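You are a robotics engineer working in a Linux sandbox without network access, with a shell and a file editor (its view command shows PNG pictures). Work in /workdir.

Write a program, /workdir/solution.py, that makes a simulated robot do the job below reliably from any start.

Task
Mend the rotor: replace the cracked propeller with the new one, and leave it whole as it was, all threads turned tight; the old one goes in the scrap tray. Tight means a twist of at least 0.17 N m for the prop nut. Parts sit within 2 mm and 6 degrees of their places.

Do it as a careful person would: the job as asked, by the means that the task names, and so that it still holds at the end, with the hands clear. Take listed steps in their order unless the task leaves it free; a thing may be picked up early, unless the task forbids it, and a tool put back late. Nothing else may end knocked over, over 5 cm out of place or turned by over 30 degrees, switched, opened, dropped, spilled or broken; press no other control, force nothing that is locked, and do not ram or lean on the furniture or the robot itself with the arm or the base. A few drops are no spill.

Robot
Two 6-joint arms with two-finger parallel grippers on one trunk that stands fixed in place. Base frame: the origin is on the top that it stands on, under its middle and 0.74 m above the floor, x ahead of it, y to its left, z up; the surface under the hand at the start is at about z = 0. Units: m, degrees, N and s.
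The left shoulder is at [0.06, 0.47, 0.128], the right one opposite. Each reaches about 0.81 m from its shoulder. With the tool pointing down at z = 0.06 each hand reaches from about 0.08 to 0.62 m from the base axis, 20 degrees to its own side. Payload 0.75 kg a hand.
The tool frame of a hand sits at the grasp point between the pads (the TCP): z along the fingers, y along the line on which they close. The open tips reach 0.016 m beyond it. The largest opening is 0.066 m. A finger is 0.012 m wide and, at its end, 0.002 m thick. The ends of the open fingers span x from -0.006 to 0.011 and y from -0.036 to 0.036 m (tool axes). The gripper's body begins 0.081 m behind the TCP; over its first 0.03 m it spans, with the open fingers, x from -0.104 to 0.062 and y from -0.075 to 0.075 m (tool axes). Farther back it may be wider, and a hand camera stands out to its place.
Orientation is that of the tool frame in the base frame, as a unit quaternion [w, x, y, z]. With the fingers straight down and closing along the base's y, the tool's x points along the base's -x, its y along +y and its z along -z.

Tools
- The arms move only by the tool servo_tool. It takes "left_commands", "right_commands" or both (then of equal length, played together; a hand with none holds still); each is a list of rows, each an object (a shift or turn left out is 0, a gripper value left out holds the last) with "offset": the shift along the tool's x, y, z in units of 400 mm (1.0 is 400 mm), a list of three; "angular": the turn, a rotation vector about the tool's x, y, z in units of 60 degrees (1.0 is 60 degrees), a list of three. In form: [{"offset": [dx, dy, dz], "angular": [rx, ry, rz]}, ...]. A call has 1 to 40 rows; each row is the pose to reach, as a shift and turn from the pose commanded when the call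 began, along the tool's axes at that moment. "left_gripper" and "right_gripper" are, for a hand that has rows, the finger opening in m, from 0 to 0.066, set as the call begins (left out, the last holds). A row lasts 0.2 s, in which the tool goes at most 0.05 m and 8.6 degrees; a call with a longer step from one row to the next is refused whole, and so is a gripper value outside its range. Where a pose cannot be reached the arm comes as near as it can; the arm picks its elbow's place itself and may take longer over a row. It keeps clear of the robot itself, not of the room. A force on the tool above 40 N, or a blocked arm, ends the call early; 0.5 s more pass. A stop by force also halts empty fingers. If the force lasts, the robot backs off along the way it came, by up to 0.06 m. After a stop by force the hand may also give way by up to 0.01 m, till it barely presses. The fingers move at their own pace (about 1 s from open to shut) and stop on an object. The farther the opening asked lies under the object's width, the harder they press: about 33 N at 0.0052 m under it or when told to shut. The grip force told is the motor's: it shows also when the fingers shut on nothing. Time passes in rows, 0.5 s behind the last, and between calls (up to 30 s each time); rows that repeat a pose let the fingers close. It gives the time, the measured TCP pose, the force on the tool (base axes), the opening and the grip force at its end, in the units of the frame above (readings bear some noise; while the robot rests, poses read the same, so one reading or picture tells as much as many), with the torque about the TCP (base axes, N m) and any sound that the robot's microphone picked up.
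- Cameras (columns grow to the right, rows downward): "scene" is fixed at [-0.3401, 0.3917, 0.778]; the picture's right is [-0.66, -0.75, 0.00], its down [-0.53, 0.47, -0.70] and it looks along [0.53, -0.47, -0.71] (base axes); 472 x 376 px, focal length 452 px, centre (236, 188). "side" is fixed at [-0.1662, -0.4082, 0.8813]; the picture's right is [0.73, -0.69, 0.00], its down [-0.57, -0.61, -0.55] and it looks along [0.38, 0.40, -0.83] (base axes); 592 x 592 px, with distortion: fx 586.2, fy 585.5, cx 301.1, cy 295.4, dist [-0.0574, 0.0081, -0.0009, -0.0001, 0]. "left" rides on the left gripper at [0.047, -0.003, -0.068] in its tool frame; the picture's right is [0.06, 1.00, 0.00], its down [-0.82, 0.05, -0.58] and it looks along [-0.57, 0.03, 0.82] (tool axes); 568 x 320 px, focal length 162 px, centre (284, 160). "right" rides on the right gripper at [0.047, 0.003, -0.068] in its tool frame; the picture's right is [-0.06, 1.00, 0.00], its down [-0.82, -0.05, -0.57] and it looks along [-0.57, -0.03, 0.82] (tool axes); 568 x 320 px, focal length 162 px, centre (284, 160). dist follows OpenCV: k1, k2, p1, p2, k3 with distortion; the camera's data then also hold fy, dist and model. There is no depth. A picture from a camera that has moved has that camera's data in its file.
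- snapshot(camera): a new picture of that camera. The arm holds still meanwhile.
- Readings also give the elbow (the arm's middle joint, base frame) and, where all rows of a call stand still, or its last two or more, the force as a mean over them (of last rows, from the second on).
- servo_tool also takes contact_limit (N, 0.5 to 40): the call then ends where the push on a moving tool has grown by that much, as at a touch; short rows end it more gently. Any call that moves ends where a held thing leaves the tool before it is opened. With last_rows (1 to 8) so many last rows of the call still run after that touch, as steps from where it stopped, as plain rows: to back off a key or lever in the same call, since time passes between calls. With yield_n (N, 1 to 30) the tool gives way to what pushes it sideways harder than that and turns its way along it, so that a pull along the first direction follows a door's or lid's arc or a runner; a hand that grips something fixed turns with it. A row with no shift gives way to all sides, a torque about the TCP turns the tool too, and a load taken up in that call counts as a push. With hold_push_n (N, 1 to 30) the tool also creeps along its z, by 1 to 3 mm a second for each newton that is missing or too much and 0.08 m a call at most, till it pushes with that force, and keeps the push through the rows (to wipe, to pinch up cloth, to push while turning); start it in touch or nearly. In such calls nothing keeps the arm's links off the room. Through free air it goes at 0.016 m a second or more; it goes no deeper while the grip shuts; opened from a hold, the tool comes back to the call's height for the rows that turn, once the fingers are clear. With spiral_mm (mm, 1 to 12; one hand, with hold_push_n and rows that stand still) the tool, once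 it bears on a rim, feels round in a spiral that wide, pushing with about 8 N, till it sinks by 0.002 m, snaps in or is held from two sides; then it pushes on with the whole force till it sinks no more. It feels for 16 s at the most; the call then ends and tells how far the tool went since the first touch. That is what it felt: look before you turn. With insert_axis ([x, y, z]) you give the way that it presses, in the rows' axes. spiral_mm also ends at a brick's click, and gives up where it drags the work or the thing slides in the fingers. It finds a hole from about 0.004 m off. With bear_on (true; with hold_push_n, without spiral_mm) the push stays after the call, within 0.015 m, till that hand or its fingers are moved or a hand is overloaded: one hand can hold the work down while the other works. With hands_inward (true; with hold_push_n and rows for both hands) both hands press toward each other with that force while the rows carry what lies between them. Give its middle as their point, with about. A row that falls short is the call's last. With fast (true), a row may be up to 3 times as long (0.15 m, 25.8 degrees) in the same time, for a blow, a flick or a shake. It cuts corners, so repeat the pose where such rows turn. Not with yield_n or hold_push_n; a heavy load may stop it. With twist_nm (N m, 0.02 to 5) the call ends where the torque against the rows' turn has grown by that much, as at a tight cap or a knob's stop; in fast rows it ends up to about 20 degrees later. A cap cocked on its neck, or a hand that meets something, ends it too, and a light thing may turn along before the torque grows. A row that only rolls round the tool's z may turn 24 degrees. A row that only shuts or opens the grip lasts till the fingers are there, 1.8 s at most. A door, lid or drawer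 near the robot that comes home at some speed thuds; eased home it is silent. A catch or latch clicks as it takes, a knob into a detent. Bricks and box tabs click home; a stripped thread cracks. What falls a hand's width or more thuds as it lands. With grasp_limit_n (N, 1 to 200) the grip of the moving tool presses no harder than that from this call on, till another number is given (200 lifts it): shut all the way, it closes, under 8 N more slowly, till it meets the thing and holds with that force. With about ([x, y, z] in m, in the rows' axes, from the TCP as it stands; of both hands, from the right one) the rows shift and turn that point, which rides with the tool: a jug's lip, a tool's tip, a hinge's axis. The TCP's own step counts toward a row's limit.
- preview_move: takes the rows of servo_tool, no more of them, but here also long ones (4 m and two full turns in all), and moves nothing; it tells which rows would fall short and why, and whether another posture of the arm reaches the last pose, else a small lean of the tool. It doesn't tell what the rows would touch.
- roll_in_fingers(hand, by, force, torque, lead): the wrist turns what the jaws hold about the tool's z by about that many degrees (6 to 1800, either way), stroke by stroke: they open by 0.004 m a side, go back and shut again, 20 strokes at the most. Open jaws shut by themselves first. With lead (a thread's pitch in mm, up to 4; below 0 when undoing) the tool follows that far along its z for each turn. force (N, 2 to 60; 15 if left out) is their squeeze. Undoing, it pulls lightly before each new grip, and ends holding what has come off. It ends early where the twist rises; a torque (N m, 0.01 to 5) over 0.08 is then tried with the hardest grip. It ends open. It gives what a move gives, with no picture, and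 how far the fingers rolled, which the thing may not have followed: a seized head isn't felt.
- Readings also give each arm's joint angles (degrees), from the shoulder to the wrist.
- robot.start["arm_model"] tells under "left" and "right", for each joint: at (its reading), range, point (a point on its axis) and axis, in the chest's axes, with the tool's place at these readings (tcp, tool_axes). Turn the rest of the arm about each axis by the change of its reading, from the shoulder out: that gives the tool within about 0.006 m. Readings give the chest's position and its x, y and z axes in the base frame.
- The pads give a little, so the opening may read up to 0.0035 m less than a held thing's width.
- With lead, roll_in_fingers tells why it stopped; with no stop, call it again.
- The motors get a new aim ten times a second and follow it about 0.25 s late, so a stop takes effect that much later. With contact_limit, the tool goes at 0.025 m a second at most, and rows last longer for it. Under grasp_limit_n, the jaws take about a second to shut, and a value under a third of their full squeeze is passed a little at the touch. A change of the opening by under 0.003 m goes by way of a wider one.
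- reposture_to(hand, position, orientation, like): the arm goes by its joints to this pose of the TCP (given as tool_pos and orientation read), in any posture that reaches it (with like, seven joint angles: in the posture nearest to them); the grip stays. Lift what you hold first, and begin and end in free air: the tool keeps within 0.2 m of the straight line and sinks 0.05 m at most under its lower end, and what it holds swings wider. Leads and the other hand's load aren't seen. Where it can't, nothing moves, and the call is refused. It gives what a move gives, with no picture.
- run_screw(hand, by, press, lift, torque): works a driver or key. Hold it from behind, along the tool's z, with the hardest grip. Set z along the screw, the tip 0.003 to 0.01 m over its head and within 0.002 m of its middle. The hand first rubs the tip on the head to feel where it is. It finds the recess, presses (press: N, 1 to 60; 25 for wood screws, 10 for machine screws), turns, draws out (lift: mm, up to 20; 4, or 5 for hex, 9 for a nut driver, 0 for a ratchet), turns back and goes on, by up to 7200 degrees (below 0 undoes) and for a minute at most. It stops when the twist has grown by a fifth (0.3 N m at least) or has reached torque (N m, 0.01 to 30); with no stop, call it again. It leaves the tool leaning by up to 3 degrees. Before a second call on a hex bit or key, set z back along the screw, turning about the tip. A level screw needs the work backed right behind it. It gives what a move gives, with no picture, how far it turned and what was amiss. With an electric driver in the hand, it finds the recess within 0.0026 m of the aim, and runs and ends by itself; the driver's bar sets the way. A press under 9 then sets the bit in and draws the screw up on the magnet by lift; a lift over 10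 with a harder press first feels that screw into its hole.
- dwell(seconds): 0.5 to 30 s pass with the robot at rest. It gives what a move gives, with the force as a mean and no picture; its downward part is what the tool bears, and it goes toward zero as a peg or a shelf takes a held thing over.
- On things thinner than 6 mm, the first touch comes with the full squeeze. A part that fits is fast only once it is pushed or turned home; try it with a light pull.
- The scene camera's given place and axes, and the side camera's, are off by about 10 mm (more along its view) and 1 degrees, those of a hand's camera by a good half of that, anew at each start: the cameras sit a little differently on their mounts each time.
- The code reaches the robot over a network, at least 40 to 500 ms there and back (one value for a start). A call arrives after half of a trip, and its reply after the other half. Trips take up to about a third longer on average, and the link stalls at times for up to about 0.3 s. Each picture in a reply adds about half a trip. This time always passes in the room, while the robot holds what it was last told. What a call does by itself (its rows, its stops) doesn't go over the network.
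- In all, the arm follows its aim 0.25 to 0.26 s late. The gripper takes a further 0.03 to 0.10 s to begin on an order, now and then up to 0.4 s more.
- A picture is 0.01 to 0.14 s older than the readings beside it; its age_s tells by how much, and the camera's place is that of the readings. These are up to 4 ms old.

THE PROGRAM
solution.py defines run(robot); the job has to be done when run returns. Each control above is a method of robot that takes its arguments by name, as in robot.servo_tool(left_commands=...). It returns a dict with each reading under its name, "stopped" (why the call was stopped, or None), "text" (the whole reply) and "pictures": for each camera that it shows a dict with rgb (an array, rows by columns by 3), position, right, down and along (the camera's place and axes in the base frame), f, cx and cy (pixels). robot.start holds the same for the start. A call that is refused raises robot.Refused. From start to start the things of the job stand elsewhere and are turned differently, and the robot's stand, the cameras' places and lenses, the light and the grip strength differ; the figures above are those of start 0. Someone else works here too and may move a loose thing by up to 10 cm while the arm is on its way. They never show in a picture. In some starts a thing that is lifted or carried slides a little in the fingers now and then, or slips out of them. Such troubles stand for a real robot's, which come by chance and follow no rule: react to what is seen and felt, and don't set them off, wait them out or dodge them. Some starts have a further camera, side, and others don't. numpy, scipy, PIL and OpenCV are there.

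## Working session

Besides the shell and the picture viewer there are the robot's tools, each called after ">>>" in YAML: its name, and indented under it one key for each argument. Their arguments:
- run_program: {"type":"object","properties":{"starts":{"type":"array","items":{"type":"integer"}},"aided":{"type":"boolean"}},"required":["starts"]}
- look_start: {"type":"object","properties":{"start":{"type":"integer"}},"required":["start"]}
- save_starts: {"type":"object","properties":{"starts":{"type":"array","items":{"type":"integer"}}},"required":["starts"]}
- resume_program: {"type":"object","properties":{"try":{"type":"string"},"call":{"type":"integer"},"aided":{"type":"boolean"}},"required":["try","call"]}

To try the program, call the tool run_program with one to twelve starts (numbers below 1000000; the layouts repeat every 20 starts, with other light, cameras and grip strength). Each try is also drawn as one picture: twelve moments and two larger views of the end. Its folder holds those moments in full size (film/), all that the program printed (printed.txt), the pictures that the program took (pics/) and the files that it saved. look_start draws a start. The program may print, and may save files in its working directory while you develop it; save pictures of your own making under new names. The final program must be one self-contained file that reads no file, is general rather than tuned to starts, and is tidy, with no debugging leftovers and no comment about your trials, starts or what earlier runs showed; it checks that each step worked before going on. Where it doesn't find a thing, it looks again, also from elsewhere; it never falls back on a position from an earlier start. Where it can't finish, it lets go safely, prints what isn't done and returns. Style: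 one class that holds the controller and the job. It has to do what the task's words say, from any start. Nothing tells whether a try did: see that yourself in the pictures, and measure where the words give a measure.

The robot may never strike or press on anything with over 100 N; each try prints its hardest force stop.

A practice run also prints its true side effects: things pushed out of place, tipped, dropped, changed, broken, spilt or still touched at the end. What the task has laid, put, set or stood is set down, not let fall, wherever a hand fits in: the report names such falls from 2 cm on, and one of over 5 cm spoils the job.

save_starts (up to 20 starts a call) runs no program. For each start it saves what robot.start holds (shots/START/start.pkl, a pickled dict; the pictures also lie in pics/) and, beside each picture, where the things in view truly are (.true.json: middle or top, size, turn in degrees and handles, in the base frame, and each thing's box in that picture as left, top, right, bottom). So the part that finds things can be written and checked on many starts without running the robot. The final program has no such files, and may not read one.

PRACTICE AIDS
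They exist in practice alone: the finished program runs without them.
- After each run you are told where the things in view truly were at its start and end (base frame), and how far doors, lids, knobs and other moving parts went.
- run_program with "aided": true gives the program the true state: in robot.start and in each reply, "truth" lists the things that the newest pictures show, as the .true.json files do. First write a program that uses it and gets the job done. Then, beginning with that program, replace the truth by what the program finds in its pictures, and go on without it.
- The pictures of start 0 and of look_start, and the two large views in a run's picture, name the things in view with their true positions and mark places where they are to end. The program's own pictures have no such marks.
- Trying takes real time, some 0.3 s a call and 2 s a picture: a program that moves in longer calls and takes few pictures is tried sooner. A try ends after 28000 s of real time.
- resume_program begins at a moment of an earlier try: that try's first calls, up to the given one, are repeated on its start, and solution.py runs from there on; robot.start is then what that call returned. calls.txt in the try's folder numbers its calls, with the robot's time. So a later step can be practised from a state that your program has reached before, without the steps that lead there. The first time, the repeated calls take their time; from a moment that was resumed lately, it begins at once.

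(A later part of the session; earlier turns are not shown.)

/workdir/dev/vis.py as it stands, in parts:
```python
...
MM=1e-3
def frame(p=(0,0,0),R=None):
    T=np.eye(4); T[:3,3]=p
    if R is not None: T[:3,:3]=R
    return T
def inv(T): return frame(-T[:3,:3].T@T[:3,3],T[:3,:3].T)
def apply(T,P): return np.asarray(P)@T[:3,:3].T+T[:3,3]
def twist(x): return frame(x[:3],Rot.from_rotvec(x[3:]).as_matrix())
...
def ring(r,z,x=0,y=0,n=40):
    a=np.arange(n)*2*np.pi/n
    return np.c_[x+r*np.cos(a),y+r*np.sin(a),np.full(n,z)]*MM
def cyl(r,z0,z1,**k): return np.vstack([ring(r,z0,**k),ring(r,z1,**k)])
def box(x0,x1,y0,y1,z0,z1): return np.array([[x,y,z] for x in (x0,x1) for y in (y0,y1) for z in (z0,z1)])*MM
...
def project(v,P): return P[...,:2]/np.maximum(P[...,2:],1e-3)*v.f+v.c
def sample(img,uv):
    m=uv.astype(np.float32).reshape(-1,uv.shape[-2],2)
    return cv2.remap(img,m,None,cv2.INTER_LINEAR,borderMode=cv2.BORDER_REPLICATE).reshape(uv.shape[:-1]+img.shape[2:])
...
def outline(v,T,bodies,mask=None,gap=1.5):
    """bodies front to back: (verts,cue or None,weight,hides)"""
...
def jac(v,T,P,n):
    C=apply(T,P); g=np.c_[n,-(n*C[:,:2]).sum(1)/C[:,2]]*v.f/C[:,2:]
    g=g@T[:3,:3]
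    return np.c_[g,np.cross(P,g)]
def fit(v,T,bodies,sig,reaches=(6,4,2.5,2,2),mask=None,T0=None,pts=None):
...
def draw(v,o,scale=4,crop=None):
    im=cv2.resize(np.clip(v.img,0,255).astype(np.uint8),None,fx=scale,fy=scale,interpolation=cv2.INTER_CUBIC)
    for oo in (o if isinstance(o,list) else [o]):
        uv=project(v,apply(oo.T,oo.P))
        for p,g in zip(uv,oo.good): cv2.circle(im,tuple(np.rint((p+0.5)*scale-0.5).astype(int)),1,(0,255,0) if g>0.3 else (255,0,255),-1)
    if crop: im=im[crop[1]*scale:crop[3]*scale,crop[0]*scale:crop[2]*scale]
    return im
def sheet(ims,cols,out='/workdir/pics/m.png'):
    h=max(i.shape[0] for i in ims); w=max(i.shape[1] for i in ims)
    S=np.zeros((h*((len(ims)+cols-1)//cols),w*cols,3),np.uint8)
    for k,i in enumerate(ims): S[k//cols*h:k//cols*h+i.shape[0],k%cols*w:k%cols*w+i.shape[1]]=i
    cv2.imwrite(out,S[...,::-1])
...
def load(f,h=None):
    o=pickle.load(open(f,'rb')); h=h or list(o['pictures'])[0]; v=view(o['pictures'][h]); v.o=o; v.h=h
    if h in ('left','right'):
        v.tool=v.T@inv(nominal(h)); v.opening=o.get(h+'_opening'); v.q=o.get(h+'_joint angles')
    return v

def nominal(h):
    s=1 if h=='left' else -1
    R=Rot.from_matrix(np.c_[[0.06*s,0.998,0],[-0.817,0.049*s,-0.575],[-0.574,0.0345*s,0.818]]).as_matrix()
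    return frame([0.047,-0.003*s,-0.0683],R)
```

View /workdir/pics/m.png

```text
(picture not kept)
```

```bash
cd /workdir; cat > dev/standfit.py <<'EOF'
import sys,glob,json; sys.path.insert(0,'/workdir/dev')
from vis import *
np.set_printoptions(precision=2,suppress=True,linewidth=200)
M=pickle.load(open('/workdir/dev/mounts.pkl','rb'))
def finger_bodies(w):
    B=[]
    for sg in (-1,1):
        V=np.array([[5.4,0,16],[-5,0,16],[5.4,2.5,16],[-5,2.5,16],[9,11,-4],[-22,4,-30],[14,22,-30],[14,4,-30],[-22,22,-30],[20,40,-55],[-35,4,-55],[20,4,-55]],float)
        B.append((V+[0,w*500,0])*[1,sg,1]*MM)
    return B
def finger_mask(v,mount,w):
    m=np.zeros(v.img.shape[:2],np.uint8)
    for V in finger_bodies(w):
        uv=project(v,apply(inv(mount),V)); h=cv2.convexHull(np.rint(np.clip(uv,-2000,2000)).astype(np.int32))
        cv2.fillConvexPoly(m,h,1); cv2.polylines(m,[h],True,1,7)
    return m
D0=dict(px0=-60,px1=60,py0=-60,py1=60,pz=8,br=22,bz0=96,bz1=106,sr=26,sz0=76,sz1=80,nr=14.3,nz0=138,hr=4.1)
def blade(sg): return np.array([[x*s,sg*y,z] for x,y in ((9,12),(19,70),(16,110),(5,141)) for s in (-1,1) for z in (113,124)])*MM
def bodies(D):
    return [(ring(D['hr'],153),'dark',1,0),(cyl(D['nr'],D['nz0'],153),'warm',1,3),(cyl(15.3,112,134),None,0,3),(blade(1),None,0,5),(blade(-1),None,0,5),
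      (box(-7,7,-32,-20,80,104),None,0,3),(cyl(D['br'],D['bz0'],D['bz1']),'blue',1,3),(box(15,62,-16,16,30,85),None,0,4),(cyl(D['sr'],D['sz0'],D['sz1']),'light',0.5,3),
      (box(-62,-28,-35,35,8,22),None,0,2),(box(D['px0'],D['px1'],D['py0'],D['py1'],0,D['pz']),'dark',1,0)]
def score(v,Ts,o,d):
    g=np.log(cv2.GaussianBlur(v.img,(0,0),d/2)+12)
    C=np.einsum('kij,nj->kni',Ts[:,:3,:3],o.P)+Ts[:,None,:3,3]; uv=project(v,C)
    s=np.clip(((sample(g,uv-d*o.n)-sample(g,uv+d*o.n))*o.cue).sum(2),0,0.6)
    return s
def locate(v,T,B,mask):
    o=outline(v,T,B,mask,gap=3); near=o.body<=1
    g=np.arange(-24,24.1,1.5)*MM
    Ts=np.array([T@frame([x,y,z]) for x in g for y in g for z in (-0.012,-0.006,0,0.006,0.012)])
    s=score(v,Ts,o,2.5)[:,near].mean(1); T=Ts[s.argmax()]
    o=outline(v,T,B,mask,gap=3); c=frame([0,0,0.15]); g=np.radians(np.arange(-9,9.1,0.75))
    Ts=np.array([T@c@twist(np.r_[0,0,0,x,y,z])@inv(c) for x in g for y in g for z in np.radians([-6,-3,0,3,6])])
    s=score(v,Ts,o,2.5).mean(1); return Ts[s.argmax()]
SIG=[0.03]*3+[0.1]*3
if __name__=='__main__':
    S=[]; D=dict(D0)
    for s in (0,1,3,6,8,9,15,16):
        th={t['name']:t for f in glob.glob(f'/workdir/shots/{s}/pics/*.true.json') for t in json.load(open(f))['things'] if 'centre' in t}
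        W=frame([*th['prop nut']['centre'][:2],0])
        for h in ('left','right'):
            for f in sorted(glob.glob(f'/workdir/runs/008_start{s}/{h}_v?.pkl')):
                v=load(f); v.mount=M[s,h]; v.mask=finger_mask(v,v.mount,0.066); v.W=W; v.name=(s,h,f[-5])
                v.S=locate(v,inv(v.tool@v.mount)@W,bodies(D),v.mask); S.append(v)
    keys=list(D)
    for it,reach in enumerate((5,4,3,3,2,2,2,2)):
        H=np.diag([1/3.**2]*len(keys)); g=-np.array([D[k]-D0[k] for k in keys])/3**2; B=bodies(D); R=[]
        dB=[[ (b2[0]-b[0])/0.01 for b,b2 in zip(B,bodies({**D,k:D[k]+0.01}))] for k in keys]
        for v in S:
            o=fit(v,v.S,B,SIG,(reach,reach),v.mask); v.S=o.T; v.fit=o
            Jp=jac(v,o.T,o.P,o.n); Jd=np.zeros((len(o.P),len(keys)))
            for bi in np.unique(o.body):
                m=o.body==bi
                for j in range(len(keys)):
                    dV=dB[j][bi]; Jd[m,j]=((dV[o.a[m]]*(1-o.t[m,None])+dV[o.b[m]]*o.t[m,None])*Jp[m,:3]).sum(1)
            A=Jd.T@(Jp*o.w[:,None]); Hi=np.linalg.inv(o.H)
            H+=Jd.T@(Jd*o.w[:,None])-A@Hi@A.T; g+=Jd.T@(o.w*o.r)-A@Hi@(Jp.T@(o.w*o.r)); R.append(o.good.mean())
        x=np.linalg.solve(H,g)
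        for k,d in zip(keys,x): D[k]+=d
        print(it,np.mean(R).round(3),np.min(R).round(2),{k:round(float(d),2) for k,d in D.items()})
    print(dict(zip(keys,np.sqrt(np.diag(np.linalg.inv(H))).round(2).tolist())))
    out=[]
    for v in S:
        true=v.W@inv(v.S)@inv(v.mount); e=np.r_[(true[:3,3]-v.tool[:3,3])*1000,np.degrees(Rot.from_matrix(true[:3,:3]@v.tool[:3,:3].T).as_rotvec())]
        if v.name[0] in (0,1,3,15): print(v.name,e,'%.2f'%v.fit.good.mean())
        out.append((v.name,v.tool,true))
    pickle.dump(out,open('/workdir/dev/poses.pkl','wb'))
    sheet([draw(v,v.fit,3,(214,0,374,190)) for v in S[:6]],3)
EOF
time python3 dev/standfit.py
```

```text
0 0.702 0.33 {'px0': -59.9, 'px1': 59.88, 'py0': -59.78, 'py1': 59.99, 'pz': 8.16, 'br': 22.44, 'bz0': 98.61, 'bz1': 106.99, 'sr': 26.55, 'sz0': 78.19, 'sz1': 79.78, 'nr': 14.35, 'nz0': 137.82, 'hr': 4.17}
1 0.73 0.56 {'px0': -59.77, 'px1': 59.86, 'py0': -59.64, 'py1': 60.01, 'pz': 8.38, 'br': 22.73, 'bz0': 100.15, 'bz1': 108.33, 'sr': 26.83, 'sz0': 79.71, 'sz1': 80.54, 'nr': 14.39, 'nz0': 137.69, 'hr': 4.21}
2 0.766 0.59 {'px0': -59.77, 'px1': 59.93, 'py0': -59.63, 'py1': 60.1, 'pz': 8.27, 'br': 22.96, 'bz0': 101.36, 'bz1': 109.02, 'sr': 27.02, 'sz0': 80.72, 'sz1': 80.84, 'nr': 14.43, 'nz0': 137.6, 'hr': 4.24}
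3 0.796 0.6 {'px0': -59.79, 'px1': 59.97, 'py0': -59.64, 'py1': 60.16, 'pz': 8.22, 'br': 23.21, 'bz0': 102.64, 'bz1': 108.83, 'sr': 27.24, 'sz0': 81.86, 'sz1': 80.1, 'nr': 14.47, 'nz0': 137.53, 'hr': 4.27}
4 0.836 0.73 {'px0': -59.93, 'px1': 60.12, 'py0': -59.8, 'py1': 60.3, 'pz': 7.91, 'br': 23.44, 'bz0': 103.6, 'bz1': 108.49, 'sr': 27.5, 'sz0': 79.82, 'sz1': 80.99, 'nr': 14.54, 'nz0': 137.47, 'hr': 4.29}
5 0.85 0.72 {'px0': -60.06, 'px1': 60.23, 'py0': -59.96, 'py1': 60.4, 'pz': 7.67, 'br': 23.64, 'bz0': 104.46, 'bz1': 108.15, 'sr': 27.69, 'sz0': 79.68, 'sz1': 79.3, 'nr': 14.59, 'nz0': 137.43, 'hr': 4.32}
6 0.859 0.73 {'px0': -60.19, 'px1': 60.33, 'py0': -60.11, 'py1': 60.49, 'pz': 7.48, 'br': 23.81, 'bz0': 105.15, 'bz1': 107.85, 'sr': 27.86, 'sz0': 78.06, 'sz1': 78.73, 'nr': 14.65, 'nz0': 137.39, 'hr': 4.34}
7 0.87 0.72 {'px0': -60.25, 'px1': 60.39, 'py0': -60.22, 'py1': 60.51, 'pz': 7.42, 'br': 23.93, 'bz0': 105.69, 'bz1': 107.62, 'sr': 27.96, 'sz0': 76.9, 'sz1': 77.6, 'nr': 14.69, 'nz0': 137.35, 'hr': 4.35}
{'px0': 0.54, 'px1': 0.54, 'py0': 0.54, 'py1': 0.55, 'pz': 1.33, 'br': 0.22, 'bz0': 0.46, 'bz1': 0.42, 'sr': 0.25, 'sz0': 0.88, 'sz1': 0.92, 'nr': 0.13, 'nz0': 0.15, 'hr': 0.04}
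(0, 'left', '0') [ 2.61  8.54  0.7   1.76 -0.11 -0.37] 0.87
(0, 'left', '1') [ 2.55  8.41  0.21  1.82 -0.08 -0.45] 0.85
(0, 'left', '2') [ 6.28  8.17  0.11  1.86 -0.24 -0.49] 0.86
(0, 'left', '3') [ 7.72  4.6   0.56  1.92 -0.28 -0.48] 0.89
(0, 'left', '4') [ 2.59  8.69  0.59  1.78 -0.17 -0.42] 0.88
(0, 'left', '5') [ 0.04  5.72  0.22  1.65 -0.18 -0.41] 0.88
(0, 'left', '6') [ 1.73  2.23  0.19  1.66 -0.35 -0.37] 0.88
(0, 'left', '7') [ 2.47  8.41  0.26  1.79 -0.1  -0.5 ] 0.87
(0, 'right', '0') [  0.28 -11.58   8.67  -0.03   3.63  -0.61] 0.90
(0, 'right', '1') [  0.05 -10.85   8.02  -0.03   3.71  -1.03] 0.90
(0, 'right', '2') [-2.85 -7.6   8.28  0.13  3.63 -0.94] 0.90
(0, 'right', '3') [-1.38 -3.84  8.19  0.24  3.56 -1.  ] 0.88
(0, 'right', '4') [ -0.12 -10.87   8.06  -0.04   3.66  -0.88] 0.89
(0, 'right', '5') [ 4.32 -9.8   7.9  -0.16  3.78 -0.92] 0.91
(0, 'right', '6') [ 5.3  -5.77  7.69 -0.13  3.56 -0.96] 0.90
(0, 'right', '7') [  0.03 -10.4    8.09  -0.06   3.77  -0.99] 0.90
(1, 'left', '0') [-3.74  3.81  4.12 -1.16  0.74 -2.83] 0.90
(1, 'left', '1') [-3.54  3.03  3.51 -1.07  0.75 -2.77] 0.84
(1, 'left', '2') [ 1.06  2.5   3.68 -1.05  0.99 -2.81] 0.89
(1, 'left', '3') [ 2.81 -1.47  3.04 -0.92  0.86 -2.77] 0.91
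(1, 'left', '4') [-3.3   3.22  4.11 -1.19  0.73 -2.73] 0.89
(1, 'left', '5') [-7.07 -0.2   4.22 -1.13 -0.91 -2.82] 0.82
(1, 'left', '6') [-4.66 -4.32  4.12 -0.88  0.08 -2.6 ] 0.81
(1, 'left', '7') [-3.37  2.86  3.8  -1.15  0.78 -2.69] 0.86
(1, 'right', '0') [-4.19 -6.52  3.    1.57  3.24  3.7 ] 0.89
(1, 'right', '1') [-4.17 -5.94  2.42  1.53  3.34  3.09] 0.89
(1, 'right', '2') [-6.56 -3.04  2.63  1.79  3.29  3.04] 0.89
(1, 'right', '3') [-5.14  0.21  3.11  1.88  3.17  3.12] 0.84
(1, 'right', '4') [-4.13 -6.12  2.74  1.59  3.34  3.23] 0.90
(1, 'right', '5') [ 0.08 -5.69  2.58  1.47  3.34  3.2 ] 0.82
(1, 'right', '6') [ 1.32 -1.96  1.8   1.63  3.13  3.1 ] 0.90
(1, 'right', '7') [-4.4  -6.24  2.5   1.55  3.34  3.08] 0.88
(3, 'left', '0') [ 1.04 -1.35  0.13  0.7  -3.81  3.77] 0.91
(3, 'left', '1') [ 1.15 -1.22  0.21  0.66 -3.75  3.17] 0.89
(3, 'left', '2') [ 4.89 -2.06  0.43  0.85 -3.95  3.14] 0.88
(3, 'left', '3') [ 6.47 -5.18  0.3   0.76 -4.15  3.14] 0.91
(3, 'left', '4') [ 1.26 -1.36  0.18  0.64 -3.78  3.38] 0.89
(3, 'left', '5') [-1.51 -4.48  0.54  0.42 -4.27  2.97] 0.88
(3, 'left', '6') [ 0.01 -7.92  0.17  0.48 -4.06  3.13] 0.87
(3, 'left', '7') [ 1.13 -1.27  0.11  0.68 -3.82  3.17] 0.82
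(3, 'right', '0') [ 0.53 -2.6   0.28 -1.11 -2.04 -0.53] 0.87
(3, 'right', '1') [ 1.13 -2.95 -0.42 -1.01 -2.02 -0.13] 0.88
(3, 'right', '2') [-2.1  -0.3   0.16 -0.94 -2.81 -0.37] 0.87
(3, 'right', '3') [-0.61  2.98 -0.05 -0.89 -2.54 -0.09] 0.82
(3, 'right', '4') [ 0.78 -2.97  0.36 -1.02 -2.02 -0.27] 0.88
(3, 'right', '5') [ 4.15 -2.2  -0.35 -1.29 -2.09 -0.09] 0.85
(3, 'right', '6') [ 5.81  1.31 -0.39 -1.35 -2.32 -0.16] 0.92
(3, 'right', '7') [ 0.69 -3.38 -0.2  -0.96 -1.99 -0.13] 0.87
(15, 'left', '0') [-1.61 -1.09  5.13 -1.05 -2.45 -1.77] 0.89
(15, 'left', '1') [-2.03 -1.4   4.74 -1.09 -2.41 -2.23] 0.87
(15, 'left', '2') [ 1.53 -2.51  5.53 -1.06 -2.57 -2.27] 0.83
(15, 'left', '3') [ 2.56 -6.82  4.83 -0.87 -2.68 -2.23] 0.90
(15, 'left', '4') [-1.31 -1.6   4.86 -1.01 -2.45 -1.98] 0.89
(15, 'left', '5') [-6.46 -4.38  5.25 -1.19 -5.44 -2.74] 0.72
(15, 'left', '6') [-5.09 -8.77  5.81 -1.05 -3.67 -2.29] 0.83
(15, 'left', '7') [-2.   -1.69  4.61 -1.09 -2.4  -2.27] 0.87
(15, 'right', '0') [-2.07 -1.11  0.12 -0.06 -2.64 -3.35] 0.87
(15, 'right', '1') [-1.62 -0.86 -0.44 -0.05 -2.56 -3.02] 0.89
(15, 'right', '2') [-5.59  2.5  -0.08  0.02 -4.4  -2.99] 0.80
(15, 'right', '3') [-3.46  6.71 -0.39 -0.21 -3.04 -2.94] 0.84
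(15, 'right', '4') [-1.45 -0.67 -0.32 -0.07 -2.55 -3.13] 0.86
(15, 'right', '5') [ 3.08  0.2   0.12 -0.26 -2.35 -2.96] 0.84
(15, 'right', '6') [ 4.59  4.14  0.26 -0.41 -2.47 -3.07] 0.89
(15, 'right', '7') [-1.45 -0.94 -0.7  -0.08 -2.58 -3.  ] 0.87
real	0m53.393s
user	0m52.198s
sys	0m2.620s
```

View /workdir/pics/m.png

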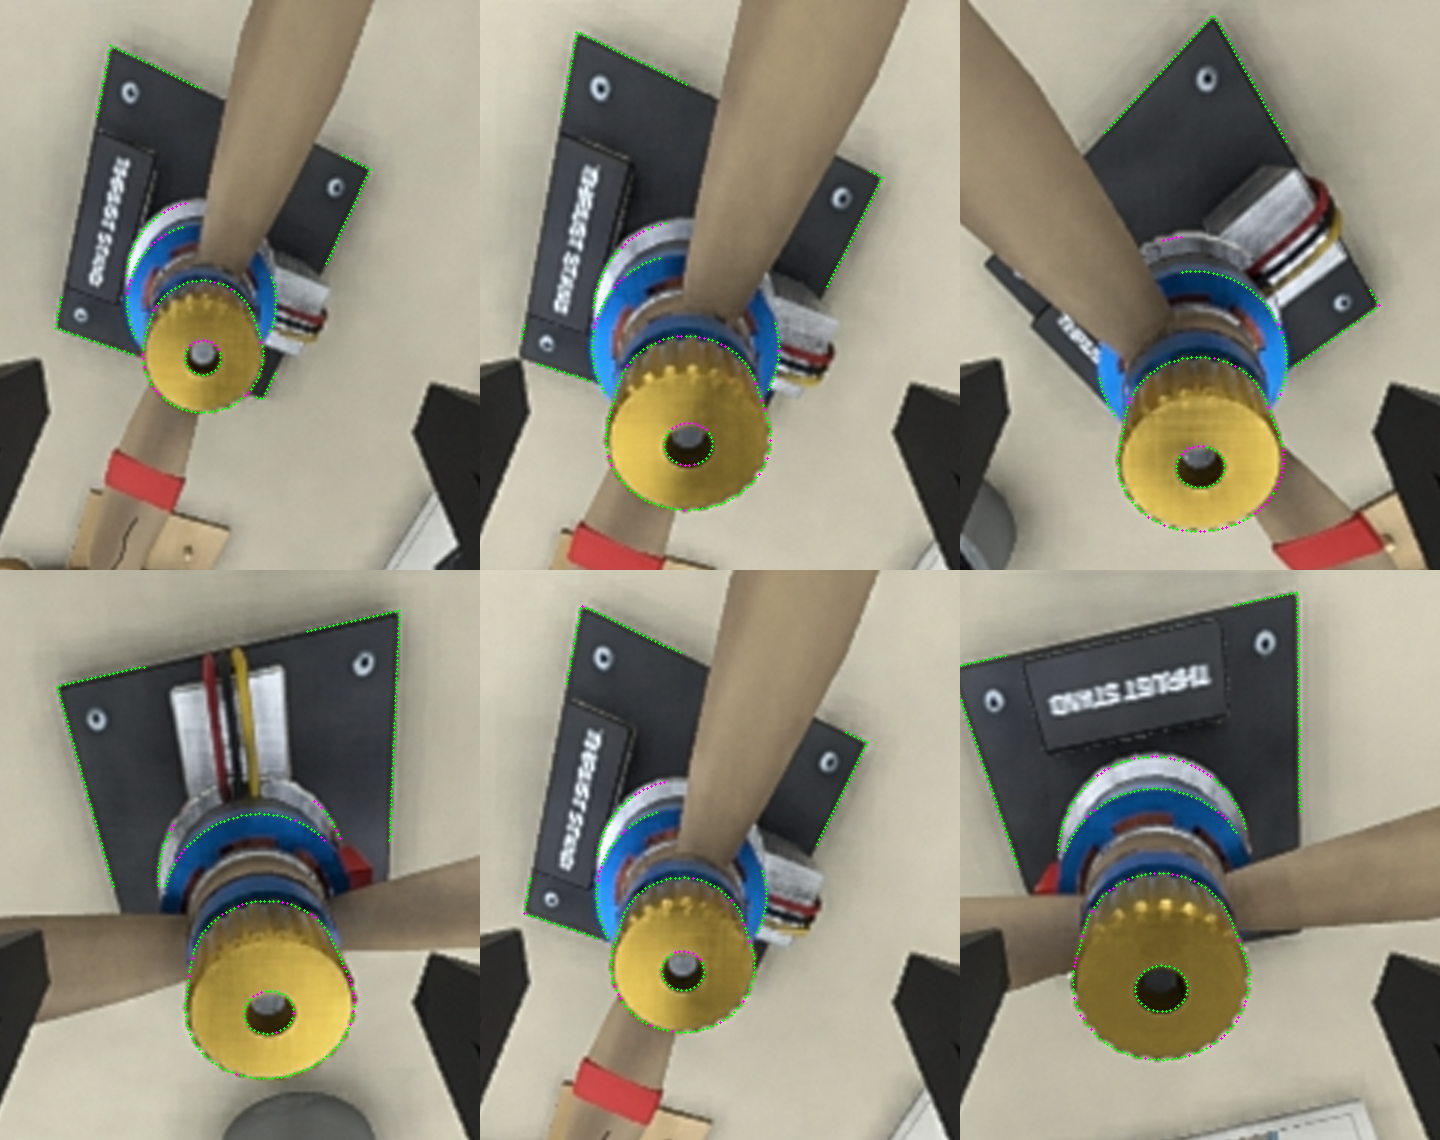

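```bash
cd /workdir; sed -i 's/^D0=dict(.*/D0=dict(br=23.8,bz0=105,bz1=107.5,sr=27.8,sz0=77,sz1=79,nr=14.5,nz0=137.5,hr=4.3)/; s/box(D\[.px0.\],D\[.px1.\],D\[.py0.\],D\[.py1.\],0,D\[.pz.\])/box(-60,60,-60,60,0,8)/; s/if v.name\[0\] in (0,1,3,15): print/if 0: print/' dev/standfit.py; python3 dev/standfit.py | tail -3; cat > dev/a3.py <<'EOF'
import sys; sys.path.insert(0,'/workdir/dev')
from vis import *
np.set_printoptions(precision=2,suppress=True,linewidth=200)
P=pickle.load(open('/workdir/dev/poses.pkl','rb')); M=pickle.load(open('/workdir/dev/mounts.pkl','rb'))
DD=[];EE=[]
for k in sorted({p[0][:2] for p in P}):
    ps=[p for p in P if p[0][:2]==k]
    A=np.vstack([np.c_[np.eye(2),p[1][:2,:2]] for p in ps]); b=np.concatenate([(p[2]-p[1])[:2,3]*1000 for p in ps])
    x=np.linalg.lstsq(A,b,rcond=None)[0]; r=b-A@x
    t=np.array([np.degrees(Rot.from_matrix(p[2][:3,:3]@p[1][:3,:3].T).as_rotvec()) for p in ps]); z=np.array([(p[2]-p[1])[2,3]*1000 for p in ps])
    e=(M[k][:3,3]-nominal(k[1])[:3,3])*1000
    print(k,'c',x[:2],'d',x[2:],'rms %.2f'%r.std(),'tilt',np.median(t,0),t.std(0),'z %.1f %.2f'%(z.mean(),z.std()),'mount',e); DD.append(x[2:]); EE.append(e)
print(np.mean(DD,0),np.std(DD,0),np.mean(EE,0),np.std(EE,0))
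EOF
python3 dev/a3.py
```

```text
6 0.907 0.79 {'br': 23.96, 'bz0': 107.3, 'bz1': 107.4, 'sr': 28.02, 'sz0': 73.16, 'sz1': 74.77, 'nr': 14.49, 'nz0': 137.18, 'hr': 4.33}
7 0.907 0.8 {'br': 23.96, 'bz0': 107.31, 'bz1': 107.41, 'sr': 28.03, 'sz0': 73.13, 'sz1': 74.65, 'nr': 14.5, 'nz0': 137.16, 'hr': 4.33}
{'br': 0.02, 'bz0': 0.14, 'bz1': 0.11, 'sr': 0.04, 'sz0': 0.41, 'sz1': 0.6, 'nr': 0.01, 'nz0': 0.07, 'hr': 0.01}
(0, 'left') c [3.9  5.14] d [ 3.54 -0.31] rms 0.12 tilt [ 1.71 -0.15 -0.43] [0.08 0.09 0.04] z -0.1 0.20 mount [-10.14  -4.71   6.97]
(0, 'right') c [ 1.2  -6.78] d [ 3.87 -0.03] rms 0.24 tilt [-0.12  3.69 -0.95] [0.14 0.09 0.13] z 7.5 0.29 mount [ 1.56  0.89 -7.1 ]
(1, 'left') c [-1.75 -0.75] d [3.98 0.02] rms 0.22 tilt [-1.18  0.78 -2.76] [0.08 0.09 0.05] z 3.2 0.35 mount [ 6.24 -0.53  2.25]
(1, 'right') c [-2.7  -2.53] d [ 3.68 -0.  ] rms 0.13 tilt [1.5  3.34 3.12] [0.13 0.1  0.2 ] z 2.1 0.39 mount [-4.54 -2.29 -2.25]
(3, 'left') c [ 2.62 -4.77] d [ 3.54 -0.29] rms 0.11 tilt [ 0.59 -3.8   3.16] [0.14 0.13 0.22] z -0.3 0.13 mount [ -0.73  -7.2  -13.14]
(3, 'right') c [1.89 0.45] d [3.33 0.1 ] rms 0.18 tilt [-1.08 -2.06 -0.16] [0.16 0.18 0.14] z -0.7 0.28 mount [ 0.42 -0.5  -5.61]
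(6, 'left') c [5.11 6.65] d [3.76 0.09] rms 0.13 tilt [ 2.34  0.17 -3.51] [0.12 0.14 0.06] z -0.0 0.38 mount [ 1.38  1.16 -6.18]
(6, 'right') c [-1.79 -6.66] d [3.43 0.1 ] rms 0.14 tilt [ 0.74  3.77 -1.34] [0.14 0.12 0.2 ] z 2.7 0.36 mount [-12.49  -0.4    8.2 ]
(8, 'left') c [-1.6   0.92] d [ 3.73 -0.35] rms 0.09 tilt [-0.1   1.01  2.27] [0.13 0.09 0.03] z 0.4 0.22 mount [-6.71 -3.15  5.32]
(8, 'right') c [2.69 0.41] d [3.63 0.13] rms 0.11 tilt [-1.4  -2.64  0.94] [0.13 0.12 0.18] z 0.5 0.27 mount [  0.68   5.44 -11.72]
(9, 'left') c [-2.76 -8.81] d [ 4.26 -0.06] rms 0.14 tilt [-1.13 -3.25 -1.94] [0.09 0.12 0.13] z 0.4 0.20 mount [-8.16 -5.04 -1.1 ]
(9, 'right') c [ 4.58 -4.19] d [3.55 0.06] rms 0.15 tilt [-2.1  -0.8   1.51] [0.11 0.12 0.07] z -2.4 0.20 mount [1.76 3.54 3.7 ]
(15, 'left') c [-1.11 -5.44] d [3.83 0.01] rms 0.27 tilt [-1.14 -2.46 -2.2 ] [0.1  0.11 0.16] z 4.6 0.26 mount [0.91 0.58 2.16]
(15, 'right') c [-0.07  3.42] d [4.25 0.58] rms 0.23 tilt [-0.18 -2.54 -3.02] [0.12 0.18 0.13] z -0.8 0.31 mount [-3.1  -0.57 -7.94]
(16, 'left') c [-1.06  0.94] d [3.53 0.17] rms 0.20 tilt [-1.    1.41 -3.53] [0.05 0.09 0.06] z 3.3 0.19 mount [-7.64  5.66 -5.72]
(16, 'right') c [ 9.75 -7.76] d [1.21 0.22] rms 0.16 tilt [-3.4  -2.98  0.2 ] [0.2  0.21 0.21] z 4.7 0.41 mount [ -1.7    3.87 -14.69]
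[3.57 0.03] [0.66 0.22] [-2.64 -0.2  -2.93] [4.99 3.59 6.97]
```

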